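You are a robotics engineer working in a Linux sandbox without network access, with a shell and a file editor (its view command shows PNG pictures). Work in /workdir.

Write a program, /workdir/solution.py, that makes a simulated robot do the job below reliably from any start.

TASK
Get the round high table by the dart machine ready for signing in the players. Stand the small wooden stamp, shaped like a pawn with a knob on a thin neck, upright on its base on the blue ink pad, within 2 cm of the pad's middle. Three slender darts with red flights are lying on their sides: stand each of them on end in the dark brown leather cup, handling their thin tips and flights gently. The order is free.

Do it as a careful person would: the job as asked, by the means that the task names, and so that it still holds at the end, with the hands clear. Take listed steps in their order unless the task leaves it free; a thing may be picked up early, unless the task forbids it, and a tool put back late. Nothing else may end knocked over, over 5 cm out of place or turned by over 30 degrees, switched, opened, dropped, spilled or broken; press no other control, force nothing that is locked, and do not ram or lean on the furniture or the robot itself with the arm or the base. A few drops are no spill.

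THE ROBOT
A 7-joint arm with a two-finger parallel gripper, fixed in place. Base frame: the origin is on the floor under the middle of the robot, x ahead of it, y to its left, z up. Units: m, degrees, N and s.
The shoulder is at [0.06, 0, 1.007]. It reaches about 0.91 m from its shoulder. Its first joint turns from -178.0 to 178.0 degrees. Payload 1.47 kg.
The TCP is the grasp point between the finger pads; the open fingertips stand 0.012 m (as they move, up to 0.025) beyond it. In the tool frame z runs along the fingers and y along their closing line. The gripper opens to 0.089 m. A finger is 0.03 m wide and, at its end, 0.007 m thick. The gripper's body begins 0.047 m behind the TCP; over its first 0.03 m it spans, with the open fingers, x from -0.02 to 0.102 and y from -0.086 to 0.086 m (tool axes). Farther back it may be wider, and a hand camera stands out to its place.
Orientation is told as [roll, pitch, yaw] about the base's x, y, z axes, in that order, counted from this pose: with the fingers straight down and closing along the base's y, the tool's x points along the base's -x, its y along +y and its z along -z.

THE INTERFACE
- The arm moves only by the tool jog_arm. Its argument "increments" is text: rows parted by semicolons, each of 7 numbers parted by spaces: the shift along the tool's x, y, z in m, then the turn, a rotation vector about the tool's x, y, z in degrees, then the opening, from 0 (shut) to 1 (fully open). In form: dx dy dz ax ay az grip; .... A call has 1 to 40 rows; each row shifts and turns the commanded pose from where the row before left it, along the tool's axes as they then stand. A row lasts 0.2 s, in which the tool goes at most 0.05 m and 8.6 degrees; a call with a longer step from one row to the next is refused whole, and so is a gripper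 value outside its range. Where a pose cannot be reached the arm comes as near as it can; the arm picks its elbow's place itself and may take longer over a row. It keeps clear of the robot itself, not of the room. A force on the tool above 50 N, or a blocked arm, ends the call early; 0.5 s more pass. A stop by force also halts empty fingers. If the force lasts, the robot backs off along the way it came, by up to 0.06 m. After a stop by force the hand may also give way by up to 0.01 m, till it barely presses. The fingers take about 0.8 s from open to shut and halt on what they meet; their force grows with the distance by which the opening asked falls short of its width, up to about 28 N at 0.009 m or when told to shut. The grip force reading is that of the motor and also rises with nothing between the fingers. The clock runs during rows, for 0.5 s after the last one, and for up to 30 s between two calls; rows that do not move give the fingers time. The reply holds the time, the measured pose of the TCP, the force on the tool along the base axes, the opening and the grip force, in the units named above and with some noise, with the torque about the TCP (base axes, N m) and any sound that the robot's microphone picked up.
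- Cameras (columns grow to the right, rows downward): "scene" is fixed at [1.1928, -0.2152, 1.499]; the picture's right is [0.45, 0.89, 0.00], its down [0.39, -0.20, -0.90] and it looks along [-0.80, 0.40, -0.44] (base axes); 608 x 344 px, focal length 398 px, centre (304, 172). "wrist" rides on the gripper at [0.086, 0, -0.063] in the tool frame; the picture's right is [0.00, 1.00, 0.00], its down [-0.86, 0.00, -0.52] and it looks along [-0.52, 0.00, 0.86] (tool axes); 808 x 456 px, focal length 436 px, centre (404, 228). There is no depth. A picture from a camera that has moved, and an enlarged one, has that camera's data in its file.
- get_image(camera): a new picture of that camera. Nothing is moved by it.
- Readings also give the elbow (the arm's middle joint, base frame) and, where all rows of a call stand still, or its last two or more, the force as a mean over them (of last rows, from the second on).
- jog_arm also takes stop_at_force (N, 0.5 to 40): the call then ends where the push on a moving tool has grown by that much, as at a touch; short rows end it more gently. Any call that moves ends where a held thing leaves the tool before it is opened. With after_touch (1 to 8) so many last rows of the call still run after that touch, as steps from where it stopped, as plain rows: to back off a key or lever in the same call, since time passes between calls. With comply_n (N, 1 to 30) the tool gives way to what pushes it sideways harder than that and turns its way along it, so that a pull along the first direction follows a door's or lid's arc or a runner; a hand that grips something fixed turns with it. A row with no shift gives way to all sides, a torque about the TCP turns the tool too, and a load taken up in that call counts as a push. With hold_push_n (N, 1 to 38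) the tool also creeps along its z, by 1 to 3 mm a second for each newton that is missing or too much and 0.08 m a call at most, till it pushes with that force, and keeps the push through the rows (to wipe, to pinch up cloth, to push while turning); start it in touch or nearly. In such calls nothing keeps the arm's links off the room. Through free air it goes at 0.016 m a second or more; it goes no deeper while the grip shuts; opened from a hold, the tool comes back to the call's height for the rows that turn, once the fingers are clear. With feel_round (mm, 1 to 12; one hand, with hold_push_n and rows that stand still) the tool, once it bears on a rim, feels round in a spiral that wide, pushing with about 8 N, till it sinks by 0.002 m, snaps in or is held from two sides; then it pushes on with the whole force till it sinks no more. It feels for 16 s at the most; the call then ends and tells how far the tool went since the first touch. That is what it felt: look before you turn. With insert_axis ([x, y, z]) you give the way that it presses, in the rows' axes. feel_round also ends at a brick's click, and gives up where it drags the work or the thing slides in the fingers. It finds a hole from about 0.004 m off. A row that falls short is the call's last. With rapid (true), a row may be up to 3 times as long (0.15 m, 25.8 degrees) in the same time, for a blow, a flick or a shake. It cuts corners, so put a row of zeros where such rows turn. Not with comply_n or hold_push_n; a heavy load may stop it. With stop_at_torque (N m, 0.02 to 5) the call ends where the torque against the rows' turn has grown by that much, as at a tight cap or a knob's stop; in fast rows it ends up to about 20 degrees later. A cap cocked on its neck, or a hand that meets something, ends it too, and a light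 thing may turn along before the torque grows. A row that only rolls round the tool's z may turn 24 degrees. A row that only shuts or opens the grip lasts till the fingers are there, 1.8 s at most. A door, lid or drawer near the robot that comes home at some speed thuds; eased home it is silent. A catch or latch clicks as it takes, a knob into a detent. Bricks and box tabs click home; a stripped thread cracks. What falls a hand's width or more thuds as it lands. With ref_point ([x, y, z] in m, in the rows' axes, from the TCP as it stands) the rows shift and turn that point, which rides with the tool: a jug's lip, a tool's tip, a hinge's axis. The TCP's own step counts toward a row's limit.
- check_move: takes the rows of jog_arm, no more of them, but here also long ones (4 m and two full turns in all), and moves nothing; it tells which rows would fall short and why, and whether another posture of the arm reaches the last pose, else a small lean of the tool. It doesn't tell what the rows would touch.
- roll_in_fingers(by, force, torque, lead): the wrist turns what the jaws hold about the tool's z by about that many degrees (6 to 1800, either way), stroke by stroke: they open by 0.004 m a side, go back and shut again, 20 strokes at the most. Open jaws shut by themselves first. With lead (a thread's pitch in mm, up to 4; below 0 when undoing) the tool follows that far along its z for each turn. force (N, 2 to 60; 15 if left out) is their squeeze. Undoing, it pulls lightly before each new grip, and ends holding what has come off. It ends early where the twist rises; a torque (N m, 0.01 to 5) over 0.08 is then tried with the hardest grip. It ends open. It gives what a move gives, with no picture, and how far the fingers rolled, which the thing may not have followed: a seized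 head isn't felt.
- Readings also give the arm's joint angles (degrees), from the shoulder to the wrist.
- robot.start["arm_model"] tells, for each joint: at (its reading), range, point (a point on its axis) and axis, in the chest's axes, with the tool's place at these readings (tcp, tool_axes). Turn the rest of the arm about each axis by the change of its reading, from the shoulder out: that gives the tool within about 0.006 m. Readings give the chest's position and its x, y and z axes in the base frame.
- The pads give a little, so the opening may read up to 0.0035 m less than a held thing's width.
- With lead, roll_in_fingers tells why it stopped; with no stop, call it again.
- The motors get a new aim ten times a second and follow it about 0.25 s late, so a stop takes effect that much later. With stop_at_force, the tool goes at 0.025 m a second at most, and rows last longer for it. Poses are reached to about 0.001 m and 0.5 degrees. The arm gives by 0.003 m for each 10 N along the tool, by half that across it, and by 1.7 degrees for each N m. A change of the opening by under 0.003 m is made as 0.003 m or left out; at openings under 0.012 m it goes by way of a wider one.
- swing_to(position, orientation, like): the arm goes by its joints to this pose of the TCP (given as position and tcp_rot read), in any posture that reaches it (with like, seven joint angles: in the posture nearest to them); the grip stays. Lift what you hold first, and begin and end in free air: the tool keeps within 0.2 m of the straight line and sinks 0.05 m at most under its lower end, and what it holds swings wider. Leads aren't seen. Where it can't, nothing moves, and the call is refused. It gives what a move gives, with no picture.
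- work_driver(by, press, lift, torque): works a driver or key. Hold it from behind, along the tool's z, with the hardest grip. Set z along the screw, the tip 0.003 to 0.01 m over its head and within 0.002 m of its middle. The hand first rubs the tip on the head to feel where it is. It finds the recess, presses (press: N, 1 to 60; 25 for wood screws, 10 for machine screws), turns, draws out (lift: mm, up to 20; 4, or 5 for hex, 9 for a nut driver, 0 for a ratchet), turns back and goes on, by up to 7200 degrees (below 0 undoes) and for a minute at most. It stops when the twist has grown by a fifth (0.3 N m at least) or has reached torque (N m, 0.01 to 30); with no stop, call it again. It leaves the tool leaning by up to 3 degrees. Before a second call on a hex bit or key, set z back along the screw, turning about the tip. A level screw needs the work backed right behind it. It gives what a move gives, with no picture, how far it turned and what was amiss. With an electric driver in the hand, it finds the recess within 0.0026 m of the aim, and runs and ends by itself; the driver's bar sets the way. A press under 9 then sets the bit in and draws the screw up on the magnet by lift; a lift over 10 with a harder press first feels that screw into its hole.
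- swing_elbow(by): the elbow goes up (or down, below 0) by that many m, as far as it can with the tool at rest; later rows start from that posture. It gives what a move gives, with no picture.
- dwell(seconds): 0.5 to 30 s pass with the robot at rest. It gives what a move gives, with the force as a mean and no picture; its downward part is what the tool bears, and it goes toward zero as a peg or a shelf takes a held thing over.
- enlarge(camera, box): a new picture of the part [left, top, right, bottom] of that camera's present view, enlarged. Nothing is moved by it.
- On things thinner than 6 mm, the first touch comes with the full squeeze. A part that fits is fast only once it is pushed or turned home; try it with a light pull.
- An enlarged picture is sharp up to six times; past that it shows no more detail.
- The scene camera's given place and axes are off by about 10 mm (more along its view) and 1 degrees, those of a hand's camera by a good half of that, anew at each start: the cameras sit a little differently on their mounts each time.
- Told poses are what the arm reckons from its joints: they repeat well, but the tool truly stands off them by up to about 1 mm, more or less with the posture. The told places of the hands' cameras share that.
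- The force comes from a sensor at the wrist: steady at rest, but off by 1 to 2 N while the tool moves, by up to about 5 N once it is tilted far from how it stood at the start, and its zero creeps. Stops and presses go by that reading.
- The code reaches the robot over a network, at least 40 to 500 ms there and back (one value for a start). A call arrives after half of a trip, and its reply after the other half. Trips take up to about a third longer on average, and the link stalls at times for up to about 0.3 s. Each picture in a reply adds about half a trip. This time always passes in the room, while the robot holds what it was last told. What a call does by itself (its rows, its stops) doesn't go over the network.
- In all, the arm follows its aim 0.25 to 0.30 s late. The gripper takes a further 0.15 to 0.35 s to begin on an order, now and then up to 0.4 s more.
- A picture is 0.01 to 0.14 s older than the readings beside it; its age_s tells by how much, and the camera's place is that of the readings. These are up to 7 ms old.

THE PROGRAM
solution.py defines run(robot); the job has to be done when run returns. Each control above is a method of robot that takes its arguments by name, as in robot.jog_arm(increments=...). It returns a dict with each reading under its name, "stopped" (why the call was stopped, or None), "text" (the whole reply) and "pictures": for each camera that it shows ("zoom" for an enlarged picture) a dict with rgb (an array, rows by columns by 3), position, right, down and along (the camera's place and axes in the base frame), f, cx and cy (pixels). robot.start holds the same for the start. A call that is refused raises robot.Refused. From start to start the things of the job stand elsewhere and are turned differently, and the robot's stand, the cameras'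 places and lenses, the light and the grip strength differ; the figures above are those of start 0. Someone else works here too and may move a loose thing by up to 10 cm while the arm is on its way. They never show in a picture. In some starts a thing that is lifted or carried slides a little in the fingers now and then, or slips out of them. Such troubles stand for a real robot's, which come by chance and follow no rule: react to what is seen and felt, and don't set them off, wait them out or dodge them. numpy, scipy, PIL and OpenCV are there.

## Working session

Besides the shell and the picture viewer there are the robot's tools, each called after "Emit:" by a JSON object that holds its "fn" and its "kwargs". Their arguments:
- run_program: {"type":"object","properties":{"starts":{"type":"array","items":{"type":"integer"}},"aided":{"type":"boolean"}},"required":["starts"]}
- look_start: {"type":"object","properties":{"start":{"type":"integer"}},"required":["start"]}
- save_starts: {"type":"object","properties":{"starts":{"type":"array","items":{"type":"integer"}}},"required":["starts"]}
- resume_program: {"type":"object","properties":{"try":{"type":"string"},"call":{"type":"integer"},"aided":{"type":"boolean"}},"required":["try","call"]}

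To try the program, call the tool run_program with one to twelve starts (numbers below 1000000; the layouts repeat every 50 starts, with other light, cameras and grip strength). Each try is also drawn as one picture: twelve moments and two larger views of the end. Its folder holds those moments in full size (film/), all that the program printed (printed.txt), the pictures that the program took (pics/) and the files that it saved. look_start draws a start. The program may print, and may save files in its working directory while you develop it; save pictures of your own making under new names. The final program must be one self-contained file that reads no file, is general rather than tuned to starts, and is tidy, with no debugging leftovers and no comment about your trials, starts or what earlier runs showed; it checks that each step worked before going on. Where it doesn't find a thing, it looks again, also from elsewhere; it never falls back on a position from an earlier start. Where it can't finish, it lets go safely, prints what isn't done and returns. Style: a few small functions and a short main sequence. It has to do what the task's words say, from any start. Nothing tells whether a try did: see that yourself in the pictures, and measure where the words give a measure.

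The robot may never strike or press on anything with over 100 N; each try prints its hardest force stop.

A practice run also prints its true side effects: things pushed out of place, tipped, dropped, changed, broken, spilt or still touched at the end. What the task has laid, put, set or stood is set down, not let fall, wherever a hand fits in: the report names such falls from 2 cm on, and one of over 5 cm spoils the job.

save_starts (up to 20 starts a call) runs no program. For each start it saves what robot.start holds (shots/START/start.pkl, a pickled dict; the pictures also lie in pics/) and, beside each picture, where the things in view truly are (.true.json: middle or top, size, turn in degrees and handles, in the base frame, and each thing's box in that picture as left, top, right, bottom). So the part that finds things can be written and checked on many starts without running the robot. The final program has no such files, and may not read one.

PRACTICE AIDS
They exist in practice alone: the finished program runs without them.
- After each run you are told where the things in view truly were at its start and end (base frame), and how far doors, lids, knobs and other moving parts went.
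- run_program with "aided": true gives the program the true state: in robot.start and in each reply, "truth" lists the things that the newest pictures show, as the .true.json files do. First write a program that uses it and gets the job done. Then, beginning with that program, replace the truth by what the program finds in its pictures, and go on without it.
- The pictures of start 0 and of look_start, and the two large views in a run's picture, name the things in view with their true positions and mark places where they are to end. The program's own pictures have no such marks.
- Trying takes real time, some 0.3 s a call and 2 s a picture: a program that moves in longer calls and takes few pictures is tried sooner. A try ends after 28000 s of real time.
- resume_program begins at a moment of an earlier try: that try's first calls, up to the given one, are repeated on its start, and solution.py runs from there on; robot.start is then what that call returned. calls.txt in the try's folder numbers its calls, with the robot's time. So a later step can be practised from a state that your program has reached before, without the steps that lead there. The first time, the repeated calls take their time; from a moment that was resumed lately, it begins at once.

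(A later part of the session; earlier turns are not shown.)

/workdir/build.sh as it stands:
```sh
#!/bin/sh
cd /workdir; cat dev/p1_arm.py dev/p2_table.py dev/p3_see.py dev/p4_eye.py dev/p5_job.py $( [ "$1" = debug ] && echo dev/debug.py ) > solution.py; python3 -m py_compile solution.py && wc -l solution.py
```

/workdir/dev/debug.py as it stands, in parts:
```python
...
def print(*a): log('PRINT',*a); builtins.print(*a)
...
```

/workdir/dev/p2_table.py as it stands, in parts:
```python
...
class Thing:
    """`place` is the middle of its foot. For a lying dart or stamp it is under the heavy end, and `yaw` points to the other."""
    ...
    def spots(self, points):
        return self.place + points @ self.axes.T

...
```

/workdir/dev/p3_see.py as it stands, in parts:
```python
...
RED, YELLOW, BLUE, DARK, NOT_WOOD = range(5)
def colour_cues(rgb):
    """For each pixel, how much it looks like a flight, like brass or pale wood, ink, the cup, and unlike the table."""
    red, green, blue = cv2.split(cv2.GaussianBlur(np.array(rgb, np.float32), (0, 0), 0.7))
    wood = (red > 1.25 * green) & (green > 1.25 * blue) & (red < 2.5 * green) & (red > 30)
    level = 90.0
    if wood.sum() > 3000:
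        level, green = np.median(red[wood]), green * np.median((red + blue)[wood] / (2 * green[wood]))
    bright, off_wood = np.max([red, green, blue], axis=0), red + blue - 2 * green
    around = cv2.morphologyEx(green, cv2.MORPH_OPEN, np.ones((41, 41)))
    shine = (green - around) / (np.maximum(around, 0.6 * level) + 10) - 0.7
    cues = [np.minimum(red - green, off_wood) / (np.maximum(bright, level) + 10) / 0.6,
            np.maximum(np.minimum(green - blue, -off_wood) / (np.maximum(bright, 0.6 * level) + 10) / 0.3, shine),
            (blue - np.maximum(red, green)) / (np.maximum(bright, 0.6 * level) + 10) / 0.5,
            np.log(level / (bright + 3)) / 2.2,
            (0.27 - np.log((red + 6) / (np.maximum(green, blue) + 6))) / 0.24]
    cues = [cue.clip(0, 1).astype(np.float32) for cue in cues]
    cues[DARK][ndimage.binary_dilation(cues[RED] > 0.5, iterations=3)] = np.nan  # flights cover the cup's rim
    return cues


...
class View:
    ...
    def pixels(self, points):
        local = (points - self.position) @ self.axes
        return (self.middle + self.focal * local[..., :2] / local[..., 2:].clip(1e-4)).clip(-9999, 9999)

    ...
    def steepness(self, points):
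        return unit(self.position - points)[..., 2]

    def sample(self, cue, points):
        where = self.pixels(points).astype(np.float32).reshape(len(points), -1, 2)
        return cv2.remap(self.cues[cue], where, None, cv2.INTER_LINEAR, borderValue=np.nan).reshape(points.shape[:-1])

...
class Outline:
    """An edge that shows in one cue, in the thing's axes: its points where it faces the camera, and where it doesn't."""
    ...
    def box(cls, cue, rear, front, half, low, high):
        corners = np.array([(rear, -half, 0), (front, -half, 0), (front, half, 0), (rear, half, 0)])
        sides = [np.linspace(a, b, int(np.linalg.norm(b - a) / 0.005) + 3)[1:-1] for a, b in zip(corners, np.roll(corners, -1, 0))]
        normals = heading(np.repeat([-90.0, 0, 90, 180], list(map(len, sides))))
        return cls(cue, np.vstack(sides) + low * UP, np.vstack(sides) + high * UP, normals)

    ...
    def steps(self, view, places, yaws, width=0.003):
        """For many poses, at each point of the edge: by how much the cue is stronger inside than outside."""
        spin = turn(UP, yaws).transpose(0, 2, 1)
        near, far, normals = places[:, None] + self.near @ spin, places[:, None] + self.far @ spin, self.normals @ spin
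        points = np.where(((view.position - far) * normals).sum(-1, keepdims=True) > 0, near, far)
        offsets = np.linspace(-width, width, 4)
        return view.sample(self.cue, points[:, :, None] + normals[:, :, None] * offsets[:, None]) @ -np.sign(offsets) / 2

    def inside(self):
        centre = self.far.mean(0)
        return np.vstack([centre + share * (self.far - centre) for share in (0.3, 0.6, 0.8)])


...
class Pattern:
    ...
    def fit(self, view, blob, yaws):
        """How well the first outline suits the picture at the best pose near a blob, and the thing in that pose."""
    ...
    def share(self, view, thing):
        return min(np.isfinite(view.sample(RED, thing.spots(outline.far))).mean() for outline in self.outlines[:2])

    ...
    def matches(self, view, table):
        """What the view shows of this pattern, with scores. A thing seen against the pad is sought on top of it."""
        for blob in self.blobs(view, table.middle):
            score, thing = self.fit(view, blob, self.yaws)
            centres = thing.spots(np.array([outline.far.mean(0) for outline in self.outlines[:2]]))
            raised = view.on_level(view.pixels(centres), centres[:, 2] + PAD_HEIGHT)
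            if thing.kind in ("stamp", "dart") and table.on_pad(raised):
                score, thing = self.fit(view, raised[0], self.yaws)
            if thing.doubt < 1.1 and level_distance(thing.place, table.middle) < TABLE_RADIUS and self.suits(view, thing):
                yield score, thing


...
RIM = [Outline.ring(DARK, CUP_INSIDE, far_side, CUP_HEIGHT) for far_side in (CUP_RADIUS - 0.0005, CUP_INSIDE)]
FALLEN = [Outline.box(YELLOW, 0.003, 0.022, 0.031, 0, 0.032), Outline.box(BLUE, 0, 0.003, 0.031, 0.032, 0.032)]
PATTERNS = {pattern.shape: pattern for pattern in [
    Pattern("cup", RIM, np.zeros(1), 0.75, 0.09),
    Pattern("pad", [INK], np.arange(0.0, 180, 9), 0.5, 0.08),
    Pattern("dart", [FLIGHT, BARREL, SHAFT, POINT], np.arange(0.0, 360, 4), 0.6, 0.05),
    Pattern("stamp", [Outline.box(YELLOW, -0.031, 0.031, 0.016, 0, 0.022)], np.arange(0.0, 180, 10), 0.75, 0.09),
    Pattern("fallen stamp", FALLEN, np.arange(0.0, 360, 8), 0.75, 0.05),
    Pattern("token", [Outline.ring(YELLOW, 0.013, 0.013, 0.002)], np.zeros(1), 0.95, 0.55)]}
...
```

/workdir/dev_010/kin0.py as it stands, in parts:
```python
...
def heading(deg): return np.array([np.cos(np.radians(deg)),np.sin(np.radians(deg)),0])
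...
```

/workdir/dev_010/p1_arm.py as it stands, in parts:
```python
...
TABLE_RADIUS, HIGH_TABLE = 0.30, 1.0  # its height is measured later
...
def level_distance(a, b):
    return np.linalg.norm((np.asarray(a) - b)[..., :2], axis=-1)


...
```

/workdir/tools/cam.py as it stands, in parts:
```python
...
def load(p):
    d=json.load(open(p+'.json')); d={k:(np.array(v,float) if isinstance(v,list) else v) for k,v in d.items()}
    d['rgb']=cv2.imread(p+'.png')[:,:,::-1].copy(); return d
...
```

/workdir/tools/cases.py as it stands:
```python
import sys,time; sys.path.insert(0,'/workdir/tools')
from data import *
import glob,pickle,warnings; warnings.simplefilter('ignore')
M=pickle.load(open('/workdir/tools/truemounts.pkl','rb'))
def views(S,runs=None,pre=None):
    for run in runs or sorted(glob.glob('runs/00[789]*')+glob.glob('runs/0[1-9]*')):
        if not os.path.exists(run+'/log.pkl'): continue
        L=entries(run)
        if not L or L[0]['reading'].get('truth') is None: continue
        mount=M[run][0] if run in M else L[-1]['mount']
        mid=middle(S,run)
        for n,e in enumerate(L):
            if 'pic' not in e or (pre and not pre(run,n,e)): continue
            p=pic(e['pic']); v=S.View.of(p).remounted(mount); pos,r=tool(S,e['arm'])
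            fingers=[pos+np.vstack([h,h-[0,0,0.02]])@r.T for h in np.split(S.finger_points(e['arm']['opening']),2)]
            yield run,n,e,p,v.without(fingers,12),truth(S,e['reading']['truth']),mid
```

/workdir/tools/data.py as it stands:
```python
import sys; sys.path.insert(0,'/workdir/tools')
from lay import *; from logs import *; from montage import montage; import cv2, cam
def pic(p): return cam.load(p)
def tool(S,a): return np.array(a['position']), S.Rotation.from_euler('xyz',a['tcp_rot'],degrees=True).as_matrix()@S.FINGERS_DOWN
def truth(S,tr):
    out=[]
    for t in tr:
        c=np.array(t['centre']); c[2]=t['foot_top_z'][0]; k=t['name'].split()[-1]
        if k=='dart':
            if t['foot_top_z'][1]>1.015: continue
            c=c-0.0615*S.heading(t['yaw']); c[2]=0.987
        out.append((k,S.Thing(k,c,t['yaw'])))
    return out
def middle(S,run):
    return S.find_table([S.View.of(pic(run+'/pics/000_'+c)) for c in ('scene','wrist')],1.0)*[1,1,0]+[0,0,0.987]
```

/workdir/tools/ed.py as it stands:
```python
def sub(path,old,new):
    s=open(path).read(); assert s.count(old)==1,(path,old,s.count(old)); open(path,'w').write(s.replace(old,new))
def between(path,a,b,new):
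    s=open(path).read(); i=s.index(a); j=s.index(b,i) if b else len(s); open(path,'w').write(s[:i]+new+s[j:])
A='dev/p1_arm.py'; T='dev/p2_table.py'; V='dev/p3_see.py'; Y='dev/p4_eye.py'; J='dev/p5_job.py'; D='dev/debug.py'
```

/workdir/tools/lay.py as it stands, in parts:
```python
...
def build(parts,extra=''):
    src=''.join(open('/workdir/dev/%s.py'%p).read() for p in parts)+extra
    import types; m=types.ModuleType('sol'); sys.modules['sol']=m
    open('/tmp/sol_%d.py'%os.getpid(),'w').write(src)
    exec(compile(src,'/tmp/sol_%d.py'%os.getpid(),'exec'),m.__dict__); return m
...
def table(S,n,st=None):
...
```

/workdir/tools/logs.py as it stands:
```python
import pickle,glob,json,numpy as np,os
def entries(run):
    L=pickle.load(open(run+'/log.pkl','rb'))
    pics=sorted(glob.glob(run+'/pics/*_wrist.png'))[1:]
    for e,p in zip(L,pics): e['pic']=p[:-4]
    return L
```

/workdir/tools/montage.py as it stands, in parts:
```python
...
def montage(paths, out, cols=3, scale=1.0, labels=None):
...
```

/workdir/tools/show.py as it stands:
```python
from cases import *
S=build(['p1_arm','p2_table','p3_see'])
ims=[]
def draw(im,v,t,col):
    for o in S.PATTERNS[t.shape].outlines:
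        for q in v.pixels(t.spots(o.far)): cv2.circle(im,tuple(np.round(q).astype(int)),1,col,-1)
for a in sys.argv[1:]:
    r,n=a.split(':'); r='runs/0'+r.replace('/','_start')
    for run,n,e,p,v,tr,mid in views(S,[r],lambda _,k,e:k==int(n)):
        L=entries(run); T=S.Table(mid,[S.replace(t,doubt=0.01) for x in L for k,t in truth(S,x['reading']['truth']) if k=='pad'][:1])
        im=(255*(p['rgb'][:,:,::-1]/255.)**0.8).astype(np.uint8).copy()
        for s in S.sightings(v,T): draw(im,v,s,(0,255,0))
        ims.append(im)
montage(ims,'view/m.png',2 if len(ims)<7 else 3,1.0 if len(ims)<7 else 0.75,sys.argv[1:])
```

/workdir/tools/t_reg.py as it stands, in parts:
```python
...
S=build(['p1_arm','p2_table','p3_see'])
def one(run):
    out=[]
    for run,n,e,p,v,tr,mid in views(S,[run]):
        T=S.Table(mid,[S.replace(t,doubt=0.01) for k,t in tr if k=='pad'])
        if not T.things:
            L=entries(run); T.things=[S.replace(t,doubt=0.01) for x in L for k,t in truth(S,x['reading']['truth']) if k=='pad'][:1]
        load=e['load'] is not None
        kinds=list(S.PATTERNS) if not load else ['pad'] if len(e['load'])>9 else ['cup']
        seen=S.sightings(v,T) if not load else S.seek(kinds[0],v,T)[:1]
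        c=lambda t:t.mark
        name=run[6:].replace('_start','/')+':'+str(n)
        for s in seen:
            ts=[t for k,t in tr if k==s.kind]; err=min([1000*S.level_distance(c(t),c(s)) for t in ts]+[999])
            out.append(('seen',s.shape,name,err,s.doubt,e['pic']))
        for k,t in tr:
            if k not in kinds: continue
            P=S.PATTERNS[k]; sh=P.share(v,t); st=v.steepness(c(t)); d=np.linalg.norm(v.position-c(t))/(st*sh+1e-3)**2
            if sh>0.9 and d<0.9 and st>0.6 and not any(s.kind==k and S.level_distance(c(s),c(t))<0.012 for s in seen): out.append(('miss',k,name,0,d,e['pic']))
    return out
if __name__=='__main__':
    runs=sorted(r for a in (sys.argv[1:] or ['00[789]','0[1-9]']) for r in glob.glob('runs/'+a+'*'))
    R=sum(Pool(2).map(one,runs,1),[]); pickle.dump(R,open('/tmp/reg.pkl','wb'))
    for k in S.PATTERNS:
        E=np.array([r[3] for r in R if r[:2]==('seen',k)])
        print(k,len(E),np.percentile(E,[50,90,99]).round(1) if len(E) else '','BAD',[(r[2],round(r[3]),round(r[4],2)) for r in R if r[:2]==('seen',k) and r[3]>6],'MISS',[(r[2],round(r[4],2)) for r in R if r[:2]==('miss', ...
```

```bash
cd /workdir && python3 - <<'E'
import sys; sys.path.insert(0,'tools')
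from ed import *
sub(V,'''    cues = [np.minimum(red - green, off_wood) / (np.maximum(bright, level) + 10) / 0.6,
            np.maximum(np.minimum(green - blue, -off_wood) / (np.maximum(bright, 0.6 * level) + 10) / 0.3, shine),
''','''    halo = 12 * cv2.GaussianBlur(np.float32((blue > 190) & (shine > 0.3)), (0, 0), 6)  # a glint tints what is round it
    cues = [np.minimum(red - green, off_wood) / (np.maximum(bright, level) + 10) / 0.6,
            np.maximum(np.minimum(green - blue, -off_wood) / (np.maximum(bright, 0.6 * level) + 10) / 0.3 - halo, shine),
''')
sub(V,'level_distance(thing.place, table.middle) < TABLE_RADIUS and','level_distance(thing.place, table.middle) < TABLE_RADIUS + 0.015 and')
sub(V,'np.arange(0.0, 360, 8), 0.75, 0.05)','np.arange(0.0, 360, 12), 0.75, 0.05)')
sub('tools/data.py',"        out.append((k,S.Thing(k,c,t['yaw'])))","""        if k=='stamp' and t.get('tilt',0)>60: out.append((k,S.Thing('fallen stamp',c-0.039*S.heading(t['yaw']+90),t['yaw']+90))); continue
        out.append((k,S.Thing(k,c,t['yaw'])))""")
sub('tools/cases.py',"mid=middle(S,run)","mid=L[-1].get('middle'); mid=middle(S,run) if mid is None else mid*[1,1,0]+[0,0,0.987]")
between('tools/t_reg.py',"    for run,n,e,p,v,tr,mid in views","        T=S.Table","    for run,n,e,p,v,tr,mid in views(S,[run],lambda r,n,e:n%STEP==0 or r[6:].replace('_start','/')+':'+str(n) in KEEP):\n")
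sub('tools/t_reg.py',"def one(run):","STEP=int(os.environ.get('STEP',1)); KEEP=set(open('/workdir/tools/keep.txt').read().split())\ndef one(run):")
sub('tools/t_reg.py',"kinds=list(S.PATTERNS)","kinds=['cup','pad','dart','stamp','token']")
sub('tools/t_reg.py',"P=S.PATTERNS[k];","P=S.PATTERNS[t.shape];")
between('tools/t_reg.py',"        print(k,len(E)",None,"""        print(k,len(E),np.percentile(E,[50,90,99]).round(1) if len(E) else '','BAD',' '.join('%s(%.0f,%.2f)'%r[2:5] for r in R if r[:2]==('seen',k) and r[3]>7)[:700],'MISS',' '.join('%s(%.2f)'%(r[2],r[4]) for r in R if r[:2]==('miss',k))[:600])
""")
import pickle
R=pickle.load(open('/tmp/reg.pkl','rb'))
keep={r[2] for r in R if (r[0]=='miss' or r[3]>8) and not (r[2].startswith('10/53') and int(r[2].split(':')[1])>70)}
open('tools/keep.txt','w').write(' '.join(sorted(keep))); print(len(keep))
E
python3 - <<'E'
import sys; sys.path.insert(0,'/workdir/tools')
from logs import *
L=entries('/workdir/runs/010_start53'); print([t for t in L[37]['reading']['truth'] if 'stamp' in t['name']])
E
time STEP=9 python3 tools/t_reg.py
```

```text
120
[{'name': 'rubber stamp', 'centre': [0.417, -0.053, 1.002], 'size': [0.062, 0.032, 0.078], 'yaw': 83.0, 'tilt': 92, 'foot_top_z': [0.985, 1.02]}]
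cup 110 [1.6 2.9 8.8] BAD 10/50:43(8,0.43) 10/53:39(9,0.45) 10/53:54(9,0.45) 10/53:64(9,0.45) 10/53:70(9,0.45) 10/53:135(9,0.45) MISS 09/2:65(0.44) 10/50:38(0.73) 10/62:25(0.37)
pad 142 [1.7 2.8 5.9] BAD 07/32:24(8,0.66) MISS 10/53:18(0.22) 10/53:30(0.22) 10/53:36(0.22)
dart 258 [1.5 3.3 7. ] BAD 09/14:23(15,0.41) 10/55:18(18,0.17) 10/62:37(8,0.57) MISS 07/32:16(0.88) 10/55:18(0.17) 10/59:41(0.45) 10/67:17(0.62)
stamp 112 [ 2.4  9.1 24.8] BAD 09/2:28(9,1.04) 10/50:36(29,0.92) 10/50:51(25,0.92) 10/50:86(21,0.92) 10/50:101(19,0.92) 10/50:103(23,0.81) 10/50:131(25,0.92) 10/53:43(10,0.41) 10/53:54(10,0.52) 10/53:171(11,0.41) 10/59:16(9,0.48) 10/59:29(9,0.57) 10/59:47(9,0.45) 10/59:53(9,0.48) 10/67:3(9,0.43) 10/81:4(7,0.91) MISS 08/8:5(0.62) 10/53:57(0.28) 10/81:53(0.66)
fallen stamp 25 [ 4.1 17.7 18.9] BAD 07/10:23(16,0.96) 07/10:32(19,0.70) 10/60:30(18,0.76) 10/60:36(18,0.92) 10/60:45(18,0.82) 10/60:51(17,0.79) 10/60:57(9,1.09) 10/60:72(13,0.96) MISS 
token 98 [  1.8 999.  999. ] BAD 07/10:5(398,0.47) 09/14:49(999,0.64) 10/55:5(999,0.70) 10/55:12(999,0.69) 10/55:19(999,0.70) 10/55:33(999,0.69) 10/55:41(999,0.70) 10/55:47(999,0.69) 10/55:53(999,0.70) 10/55:71(999,0.70) 10/55:89(999,0.70) 10/55:103(999,0.70) 10/60:12(209,0.38) 10/81:0(999,0.74) MISS 07/1:1(0.54) 07/1:3(0.54) 07/1:8(0.55) 07/1:13(0.52) 07/1:16(0.54) 07/1:17(0.54) 08/11:1(0.55) 10/51:1(0.58) 10/51:2(0.65) 10/51:3(0.69) 10/51:6(0.55) 10/51:13(0.55) 10/51:17(0.53) 10/51:18(0.44)
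real	2m25.406s
user	4m37.091s
sys	0m5.200s
```

```bash
cd /workdir && python3 tools/show.py 10/53:57 10/53:43 10/62:25 09/2:65 10/59:16 10/67:3 10/55:5 10/81:53 10/60:12
```

```text
(no output)
```

View /workdir/view/m.png

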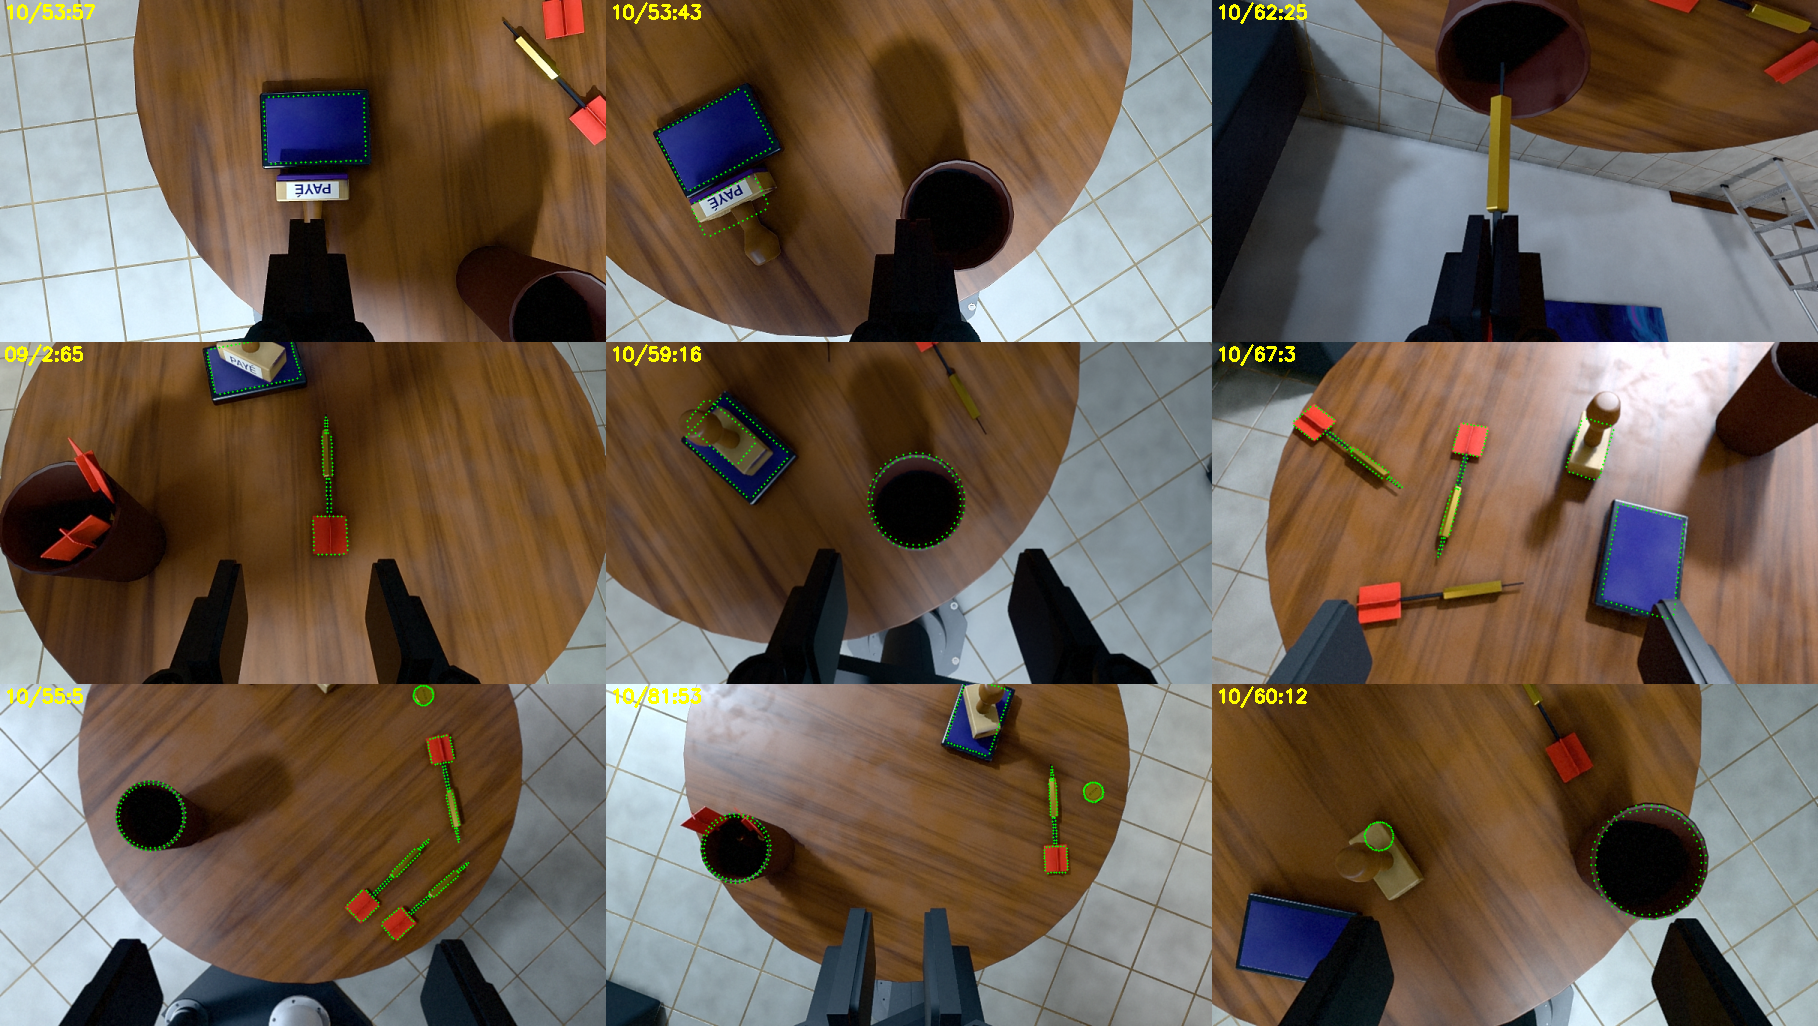

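```bash
cd /workdir && python3 - <<'E'
import sys; sys.path.insert(0,'tools')
from ed import *
sub(V,'np.float32((blue > 190) & (shine > 0.3))','np.float32((red > 240) & (blue > 170) & (red > blue + 10) & (shine > 0.3))')
E
cat > tools/t_stamp.py <<'E'
from cases import *
from multiprocessing import Pool
S=build(['p1_arm','p2_table','p3_see'])
def pre(run,n,e): return e['load'] is None and any('stamp' in t['name'] for t in e['reading']['truth']) and (n<14 or n%3==0)
def one(run):
    out=[]
    for run,n,e,p,v,tr,mid in views(S,[run],pre):
        for k,t in tr:
            if k!='stamp': continue
            P=S.PATTERNS[t.shape]
            if P.share(v,t)<0.85 or v.steepness(t.mark)<0.7: continue
            sc,f=P.fit(v,t.mark,t.yaw+np.arange(-8,9,2)); o=P.outlines[0]
            st=o.steps(v,f.place[None],np.array([f.yaw])); ins=np.nanmean(v.sample(o.cue,f.spots(o.inside())))
            out.append((run[6:].replace('_start','/')+':'+str(n),f.doubt,1000*S.level_distance(f.mark,t.mark),np.nanmedian(st),np.nanmean(st),ins,t.shape))
    return out
if __name__=='__main__':
    runs=sorted(r for a in (sys.argv[1:] or ['00[789]','0[1-9]']) for r in glob.glob('runs/'+a+'*'))
    R=sum(Pool(2).map(one,runs,1),[]); pickle.dump(R,open('/tmp/stamp.pkl','wb')); print(len(R))
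    for r in sorted(R,key=lambda r:r[3]*r[5])[:22]: print('%s d%.2f e%.1f med %.2f mean %.2f in %.2f %s'%r, 'q %.3f'%(r[3]*r[5]))
    print([ '%s d%.2f e%.1f'%r[:3] for r in R if r[1]<0.33 and r[2]>3.5])
E
time python3 tools/t_stamp.py
```

```text
308
10/50:93 d0.63 e3.0 med 0.04 mean 0.32 in 0.68 stamp q 0.029
10/50:78 d0.64 e3.1 med 0.04 mean 0.31 in 0.68 stamp q 0.030
10/50:60 d0.63 e2.8 med 0.05 mean 0.32 in 0.68 stamp q 0.031
10/62:63 d0.52 e5.4 med 0.08 mean 0.32 in 0.59 stamp q 0.045
10/50:15 d0.63 e2.7 med 0.07 mean 0.33 in 0.67 stamp q 0.047
10/53:57 d0.28 e1.0 med 0.06 mean 0.40 in 0.74 fallen stamp q 0.047
10/53:171 d0.43 e19.1 med 0.07 mean 0.23 in 0.76 fallen stamp q 0.054
08/14:3 d0.90 e2.5 med 0.10 mean 0.34 in 0.63 stamp q 0.064
10/53:120 d0.50 e22.4 med 0.10 mean 0.24 in 0.69 fallen stamp q 0.072
10/53:243 d0.43 e18.8 med 0.11 mean 0.19 in 0.77 fallen stamp q 0.082
10/53:183 d0.51 e11.8 med 0.11 mean 0.24 in 0.79 fallen stamp q 0.087
10/67:30 d0.56 e6.3 med 0.17 mean 0.24 in 0.53 stamp q 0.092
10/53:54 d0.50 e22.1 med 0.15 mean 0.26 in 0.70 fallen stamp q 0.103
10/53:258 d0.43 e21.8 med 0.14 mean 0.26 in 0.72 fallen stamp q 0.104
10/50:120 d0.57 e3.1 med 0.19 mean 0.37 in 0.54 stamp q 0.105
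10/53:39 d0.50 e21.1 med 0.15 mean 0.26 in 0.70 fallen stamp q 0.106
10/53:102 d0.50 e21.9 med 0.16 mean 0.27 in 0.68 fallen stamp q 0.107
10/50:12 d0.57 e2.8 med 0.20 mean 0.36 in 0.55 stamp q 0.107
10/53:219 d0.51 e21.3 med 0.16 mean 0.25 in 0.72 fallen stamp q 0.112
10/53:135 d0.50 e21.1 med 0.16 mean 0.26 in 0.71 fallen stamp q 0.114
10/53:201 d0.51 e21.1 med 0.17 mean 0.26 in 0.72 fallen stamp q 0.121
10/55:75 d0.45 e2.4 med 0.18 mean 0.39 in 0.71 stamp q 0.131
['10/53:24 d0.19 e4.1', '10/53:30 d0.19 e4.2', '10/53:36 d0.19 e4.3']
real	0m17.595s
user	0m31.952s
sys	0m1.490s
```

```bash
cd /workdir && cat > tools/cue.py <<'E'
from cases import *
S=build(['p1_arm','p2_table','p3_see'])
kind=sys.argv[1]; ims=[];labs=[]
for a in sys.argv[2:]:
    r,n=a.split(':'); r='runs/0'+r.replace('/','_start')
    for run,n,e,p,v,tr,mid in views(S,[r],lambda _,k,e:k==int(n)):
        t=[t for k,t in tr if k==kind][0]; P=S.PATTERNS[t.shape]; f=P.fit(v,t.mark,t.yaw+np.arange(-8,9,2))[1]
        c=t.mark; px=v.pixels(c); h=0.06*v.focal/np.linalg.norm(v.position-c)
        Mx=np.array([[150/h,0,150-px[0]*150/h],[0,150/h,150-px[1]*150/h]])
        W=lambda im:cv2.warpAffine(im,Mx,(300,300),flags=cv2.INTER_CUBIC)
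        a1=W((255*(p['rgb'][:,:,::-1]/255.)**0.7).astype(np.uint8)); y,b=np.nan_to_num(v.cues[1]),np.nan_to_num(v.cues[2])
        a2=W((255*np.dstack([b,y,y])).astype(np.uint8))
        for th,im,col in((t,a1,(0,0,255)),(f,a2,(0,0,255))):
            for o in P.outlines:
                for q in v.pixels(th.spots(o.far)): cv2.circle(im,tuple((Mx@[*q,1]).astype(int)),2,col,-1)
        ims.append(np.vstack([a1,a2])); labs.append(a)
montage(ims,'view/m.png',6,1.0,labs)
E
python3 tools/cue.py stamp 10/53:57 10/53:171 10/53:120 10/53:39 10/50:93 10/62:63
```

```text
(no output)
```

View /workdir/view/m.png

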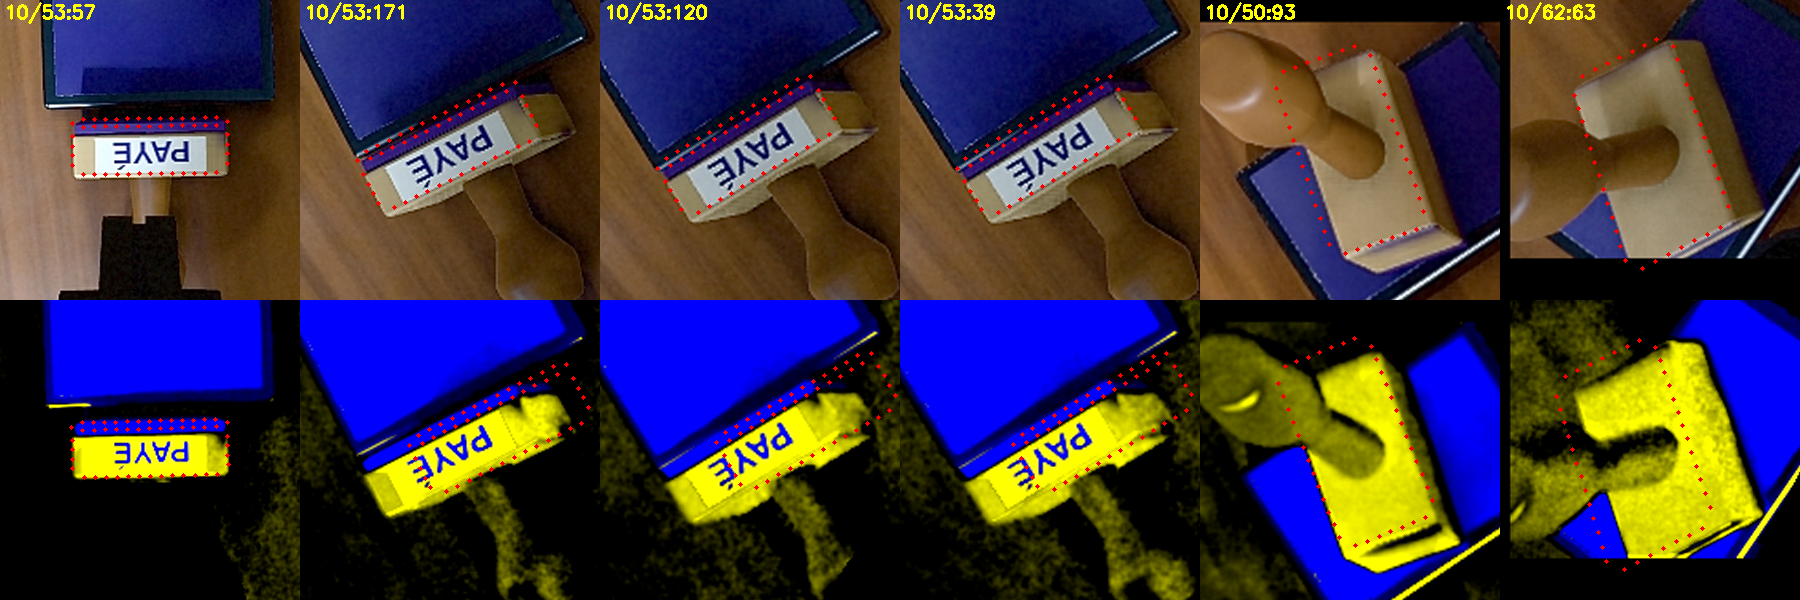

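```bash
cd /workdir && python3 - <<'E'
import sys; sys.path.insert(0,'tools')
from ed import *
sub(V,'Outline.box(YELLOW, 0.003, 0.022, 0.031, 0, 0.032), Outline.box(BLUE, 0, 0.003, 0.031, 0.032, 0.032)','Outline.box(YELLOW, 0.005, 0.023, 0.031, 0.002, 0.032), Outline.box(BLUE, 0, 0.005, 0.030, 0.031, 0.031)')
sub(V,'0.016, 0, 0.022)]','0.016, 0.005, 0.022)]')
E
python3 tools/t_stamp.py | cut -c1-400 | tail -24;  python3 tools/cue.py stamp 10/53:57 10/53:171 10/53:120 10/53:24 10/50:93 10/62:63
```

```text
308
10/50:78 d0.64 e2.6 med 0.13 mean 0.40 in 0.71 stamp q 0.092
10/50:93 d0.63 e2.6 med 0.13 mean 0.40 in 0.71 stamp q 0.092
10/50:15 d0.63 e2.9 med 0.14 mean 0.41 in 0.70 stamp q 0.096
10/50:123 d0.63 e2.6 med 0.14 mean 0.40 in 0.70 stamp q 0.097
10/67:30 d0.56 e2.8 med 0.16 mean 0.30 in 0.69 stamp q 0.110
10/50:60 d0.63 e2.8 med 0.18 mean 0.40 in 0.71 stamp q 0.128
10/50:120 d0.57 e1.9 med 0.22 mean 0.38 in 0.58 stamp q 0.130
10/67:3 d0.48 e1.4 med 0.37 mean 0.41 in 0.39 stamp q 0.145
10/50:12 d0.57 e1.5 med 0.26 mean 0.36 in 0.57 stamp q 0.149
10/50:90 d0.57 e1.3 med 0.26 mean 0.37 in 0.57 stamp q 0.149
10/55:24 d0.44 e2.1 med 0.22 mean 0.44 in 0.71 stamp q 0.154
10/67:36 d0.24 e0.9 med 0.38 mean 0.48 in 0.42 stamp q 0.159
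10/50:42 d0.30 e1.1 med 0.42 mean 0.44 in 0.44 stamp q 0.182
10/67:24 d0.42 e4.1 med 0.28 mean 0.42 in 0.65 stamp q 0.183
09/14:51 d0.25 e0.5 med 0.46 mean 0.52 in 0.40 stamp q 0.184
10/67:42 d0.24 e2.5 med 0.51 mean 0.51 in 0.37 stamp q 0.187
10/50:57 d0.57 e0.7 med 0.30 mean 0.39 in 0.64 stamp q 0.192
10/53:30 d0.19 e1.5 med 0.34 mean 0.44 in 0.57 stamp q 0.196
10/67:54 d0.24 e0.5 med 0.46 mean 0.52 in 0.43 stamp q 0.199
10/67:10 d0.18 e1.1 med 0.42 mean 0.38 in 0.48 stamp q 0.200
08/17:3 d0.57 e1.5 med 0.41 mean 0.46 in 0.51 stamp q 0.212
10/55:93 d0.44 e2.0 med 0.31 mean 0.49 in 0.70 stamp q 0.213
['10/55:2 d0.33 e3.5']
```

View /workdir/view/m.png

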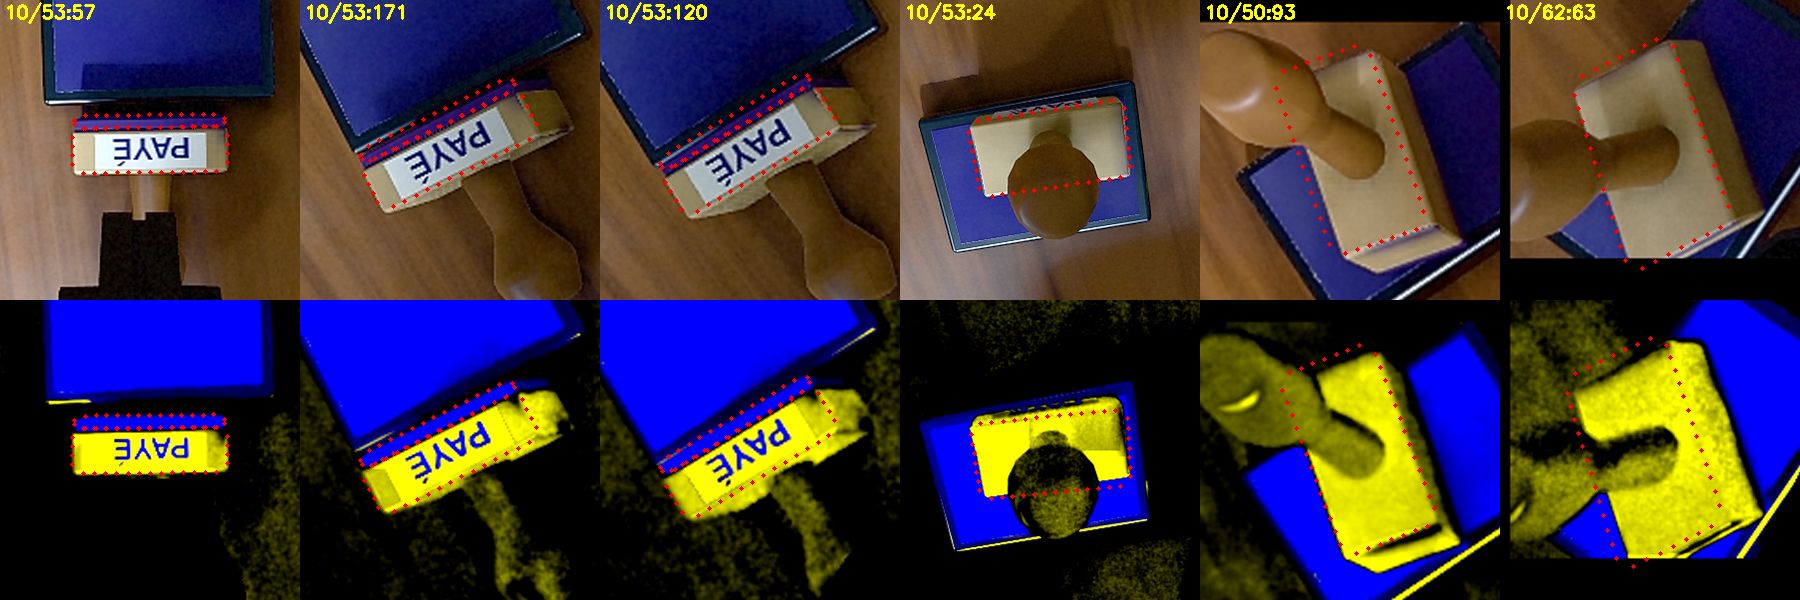

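```bash
cd /workdir && ./build.sh debug; sed -n '106,112p' runs/010_start53/calls.txt | cut -c1-150
```

```text
1145 solution.py
106 136.5 s jog_arm
107 138.0 s swing_to
108 139.2 s jog_arm
109 140.6 s swing_to
110 140.6 s get_image
111 142.8 s swing_to
112 142.8 s get_image
```

Emit:
{"fn": "resume_program", "kwargs": {"try": "010_start53", "call": 110, "aided": true}}

```text
start 53: the program ran to its end; ended at 979 s after 551 calls; force stops 0; side effects: none; picture: runs/011_start53/film.png
truly, at the start (base frame, m): rubber stamp middle [0.62, -0.074, 1.026], turned 180.0 degrees; ink pad middle [0.498, -0.054, 0.994], turned 85.0 degrees; soft-tip dart middle [0.611, -0.31, 0.992], turned 179.0 degrees; dice cup middle [0.334, -0.209, 1.032], turned -87.0 degrees; soft-tip dart middle [0.533, -0.377, 0.992], turned -177.0 degrees; soft-tip dart middle [0.533, -0.457, 0.992], turned 178.0 degrees
truly, at the end (base frame, m): rubber stamp middle [0.495, -0.067, 1.039], turned -96.0 degrees; ink pad middle [0.496, -0.066, 0.994], turned 84.0 degrees; dice cup middle [0.332, -0.209, 1.032], turned -86.0 degrees; soft-tip dart middle [0.332, -0.231, 1.051], turned -75.0 degrees; soft-tip dart middle [0.316, -0.215, 1.049], turned -100.0 degrees; brass token middle [0.724, -0.257, 0.988], turned 64.0 degrees
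Starting the step anew: the held thing left the fingers.
Starting the step anew: the stamp is no longer where it was.
Starting the step anew: the stamp is no longer where it was.
Starting the step anew: the held thing left the fingers.
Starting the step anew: the held thing left the fingers.
Starting the step anew: the fingers missed the dart.
Starting the step anew: the cup is no longer where it was.
Starting the step anew: the cup is no longer where it was.
Starting the step anew: the held thing left the fingers.
Not done: 1 of the darts not in the cup
```

```bash
cd /workdir && grep -E "^[A-Z]|confirm|left the tool" runs/011_start53/log.txt | sed 's/ q\[[^]]*\]//;s/Starting the step anew: //' | grep -v SURVEY | cut -c1-135 | head -120
```

```text
CAL [ 0.3 -1.4 -6.7] [-0.03 -0.58  0.8 ] [ 0.544  -0.2     0.9864]
TABLE ['pad', 'dart', 'dart', 'dart', 'token', 'fallen stamp', 'cup'] in_cup 0 flights 0 stands False cpu 26
TAKE STAMP [ 0.456 -0.058  0.986] fallen stamp [ 0.66 -0.26 -0.71]
    confirm stamp True [ 0.456 -0.058  0.986] 173 d0.26 e25.1
    confirm stamp True [ 0.457 -0.058  0.986] 173 d0.24 e26.1
SET_STAMP_ON_PAD
      34 swi t205.8 [0.5077, -0.0756, 1.1002] F[-0.1, -0.1, -0.4] o0.0 the held thing left the tool; the commanded pose is now the  err
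PRINT the held thing left the fingers.
TABLE ['pad', 'dart', 'dart', 'token', 'fallen stamp', 'cup', 'dart'] in_cup 0 flights 0 stands False cpu 33
TAKE STAMP [ 0.469 -0.056  0.999] fallen stamp [ 0.  0. -1.]
    confirm stamp False [ 0.469 -0.056  0.999] 5 d0.25 e19.4
PRINT the stamp is no longer where it was.
TABLE ['pad', 'dart', 'dart', 'token', 'fallen stamp', 'cup', 'dart'] in_cup 0 flights 0 stands False cpu 39
TAKE STAMP [ 0.47  -0.056  0.999] fallen stamp [ 0.  0. -1.]
    confirm stamp False [ 0.47  -0.056  0.999] 5 d0.25 e19.7
PRINT the stamp is no longer where it was.
TABLE ['pad', 'dart', 'dart', 'token', 'fallen stamp', 'cup', 'dart'] in_cup 0 flights 0 stands False cpu 45
TAKE STAMP [ 0.497 -0.054  0.999] fallen stamp [ 0.7   0.07 -0.71]
    confirm stamp True [ 0.497 -0.054  0.999] 186 d0.25 e18.7
    confirm stamp True [ 0.499 -0.053  0.999] 186 d0.24 e21.6
SET_STAMP_ON_PAD
      90 swi t287.1 [0.4577, -0.0621, 1.1049] F[0.3, -0.1, 0.3] o0.0 the held thing left the tool; the commanded pose is now the  err [
PRINT the held thing left the fingers.
TABLE ['pad', 'dart', 'dart', 'token', 'fallen stamp', 'cup', 'dart'] in_cup 0 flights 0 stands False cpu 51
TAKE STAMP [ 0.61  -0.103  0.986] fallen stamp [ 0.28  0.65 -0.71]
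    confirm stamp True [ 0.61  -0.103  0.986] 247 d0.26 e24.6
    confirm stamp True [ 0.611 -0.103  0.986] 246 d0.24 e25.1
SET_STAMP_ON_PAD
    confirm pad True [ 0.495 -0.066  0.986] 84 d0.48 e0.6
TABLE ['pad', 'dart', 'dart', 'token', 'stamp', 'cup', 'dart'] in_cup 0 flights 0 stands False cpu 58
TAKE STAMP [ 0.514 -0.071  0.999] stamp [ 0.26 -0.02 -0.97]
    confirm stamp True [ 0.514 -0.071  0.999] 72 d0.26 e1.2
    confirm stamp True [ 0.514 -0.072  0.999] 70 d0.18 e0.7
SET_STAMP_ON_PAD
    confirm pad True [ 0.495 -0.066  0.986] 84 d0.19 e1.0
TABLE ['pad', 'dart', 'dart', 'token', 'stamp', 'cup', 'dart'] in_cup 0 flights 0 stands True cpu 66
TAKE DART [ 0.595 -0.374  0.986] 183 [7.4e-02 1.8e+02 5.0e+01]
    confirm dart True [ 0.595 -0.374  0.986] 183 d0.31 e0.5
    confirm dart True [ 0.595 -0.374  0.986] 182 d0.18 e0.6
CUP SIDE [264.] [array([0.021]), array([0.001])]
      173 swi t408.3 [0.4784, -0.2865, 1.1099] F[-0.3, 0.8, 5.1] o0.0 the held thing left the tool; the commanded pose is now the  err 
PRINT the held thing left the fingers.
TABLE ['pad', 'dart', 'dart', 'dart', 'token', 'stamp', 'cup'] in_cup 0 flights 0 stands True cpu 72
TAKE DART [ 0.595 -0.46   0.986] 178 [7.4e-02 1.8e+02 5.0e+01]
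    confirm dart True [ 0.595 -0.46   0.986] 178 d0.39 e0.2
    confirm dart True [ 0.595 -0.46   0.986] 178 d0.18 e0.7
CUP SIDE [186.] [array([0.021]), array([0.001])]
    confirm cup True [ 0.331 -0.209  0.986] -2 d0.26 e2.7
    confirm cup True [ 0.331 -0.209  0.986] -2 d0.26 e2.7
LEAVE_CUP
TABLE ['pad', 'dart', 'dart', 'token', 'stamp', 'cup'] in_cup 1 flights 121 stands True cpu 79
TAKE DART [ 0.557 -0.379  0.986] 147 [3.0e-02 1.8e+02 2.0e+01]
    confirm dart True [ 0.558 -0.379  0.986] 147 d0.29 e2.1
    confirm dart True [ 0.558 -0.379  0.986] 147 d0.29 e2.1
LAY_DART_ANEW
TABLE ['pad', 'dart', 'dart', 'token', 'stamp', 'cup'] in_cup 1 flights 123 stands True cpu 85
TAKE DART [ 0.523 -0.428  0.986] 100 [7.4e-02 1.8e+02 4.5e+01]
    confirm dart True [ 0.523 -0.429  0.986] 101 d0.30 e1.8
    confirm dart True [ 0.523 -0.429  0.986] 101 d0.18 e2.1
PRINT the fingers missed the dart.
TABLE ['pad', 'dart', 'dart', 'token', 'stamp', 'cup'] in_cup 1 flights 123 stands True cpu 92
TAKE DART [ 0.497 -0.366  0.986] 100 [7.4e-02 1.8e+02 4.5e+01]
    confirm dart True [ 0.497 -0.366  0.986] 100 d0.35 e0.9
    confirm dart True [ 0.498 -0.367  0.986] 100 d0.18 e1.8
CUP SIDE [270.] [array([0.021]), array([0.001])]
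    confirm cup True [ 0.33  -0.21   0.986] -8 d0.26 e3.9
    confirm cup True [ 0.33  -0.21   0.986] -8 d0.26 e3.9
LEAVE_CUP
TABLE ['pad', 'dart', 'token', 'stamp', 'cup'] in_cup 2 flights 223 stands True cpu 106
TAKE DART [ 0.673 -0.309  0.986] 178 [3.0e-02 1.8e+02 2.0e+01]
    confirm dart True [ 0.672 -0.31   0.986] 178 d0.30 e1.0
    confirm dart True [ 0.672 -0.31   0.986] 178 d0.30 e1.0
LAY_DART_ANEW
TABLE ['pad', 'dart', 'token', 'stamp', 'cup'] in_cup 2 flights 221 stands True cpu 119
TAKE DART [ 0.659 -0.364  0.986] 120 [7.4e-02 1.8e+02 5.0e+01]
    confirm dart True [ 0.659 -0.363  0.986] 120 d0.32 e0.9
    confirm dart True [ 0.659 -0.364  0.986] 120 d0.18 e0.6
CUP SIDE [294.] [array([0.0161]), array([0.001])]
    confirm cup False [ 0.329 -0.21   0.986] 1 d0.26 e2.9
FIND AGAIN cup
PRINT the cup is no longer where it was.
PUT_BACK
TABLE ['pad', 'dart', 'token', 'stamp', 'cup'] in_cup 2 flights 237 stands True cpu 131
TAKE DART [ 0.659 -0.364  0.986] 119 [7.4e-02 1.8e+02 5.0e+01]
    confirm dart True [ 0.659 -0.363  0.986] 119 d0.32 e1.0
    confirm dart True [ 0.658 -0.364  0.986] 119 d0.18 e1.3
CUP SIDE [294.] [array([0.017]), array([0.001])]
    confirm cup False [ 0.329 -0.209  0.986] 5 d0.26 e2.7
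FIND AGAIN cup
PRINT the cup is no longer where it was.
PUT_BACK
TABLE ['pad', 'dart', 'token', 'stamp', 'cup'] in_cup 2 flights 243 stands True cpu 152
TAKE DART [ 0.655 -0.366  0.986] 118 [7.4e-02 1.8e+02 5.0e+01]
    confirm dart True [ 0.656 -0.365  0.986] 118 d0.32 e1.2
    confirm dart True [ 0.655 -0.366  0.986] 118 d0.18 e1.7
CUP SIDE [294.] [array([0.0161]), array([0.001])]
    confirm cup False [ 0.329 -0.21   0.986] 0 d0.26 e2.8
FIND AGAIN cup
CUP SIDE [294.] [array([0.0161]), array([0.001])]
    confirm cup False [ 0.33  -0.209  0.986] 0 d0.28 e2.0
FIND AGAIN cup
      479 swi t872.0 [0.2687, -0.1499, 1.3069] F[0.5, -0.1, 0.1] o0.0 the held thing left the tool; the commanded pose is now the  hear
PRINT the held thing left the fingers.
TABLE ['pad', 'token', 'stamp', 'cup'] in_cup 2 flights 237 stands True cpu 172
TABLE ['pad', 'token', 'stamp', 'cup'] in_cup 2 flights 235 stands True cpu 191
PRINT Not done: 1 of the darts not in the cup
```

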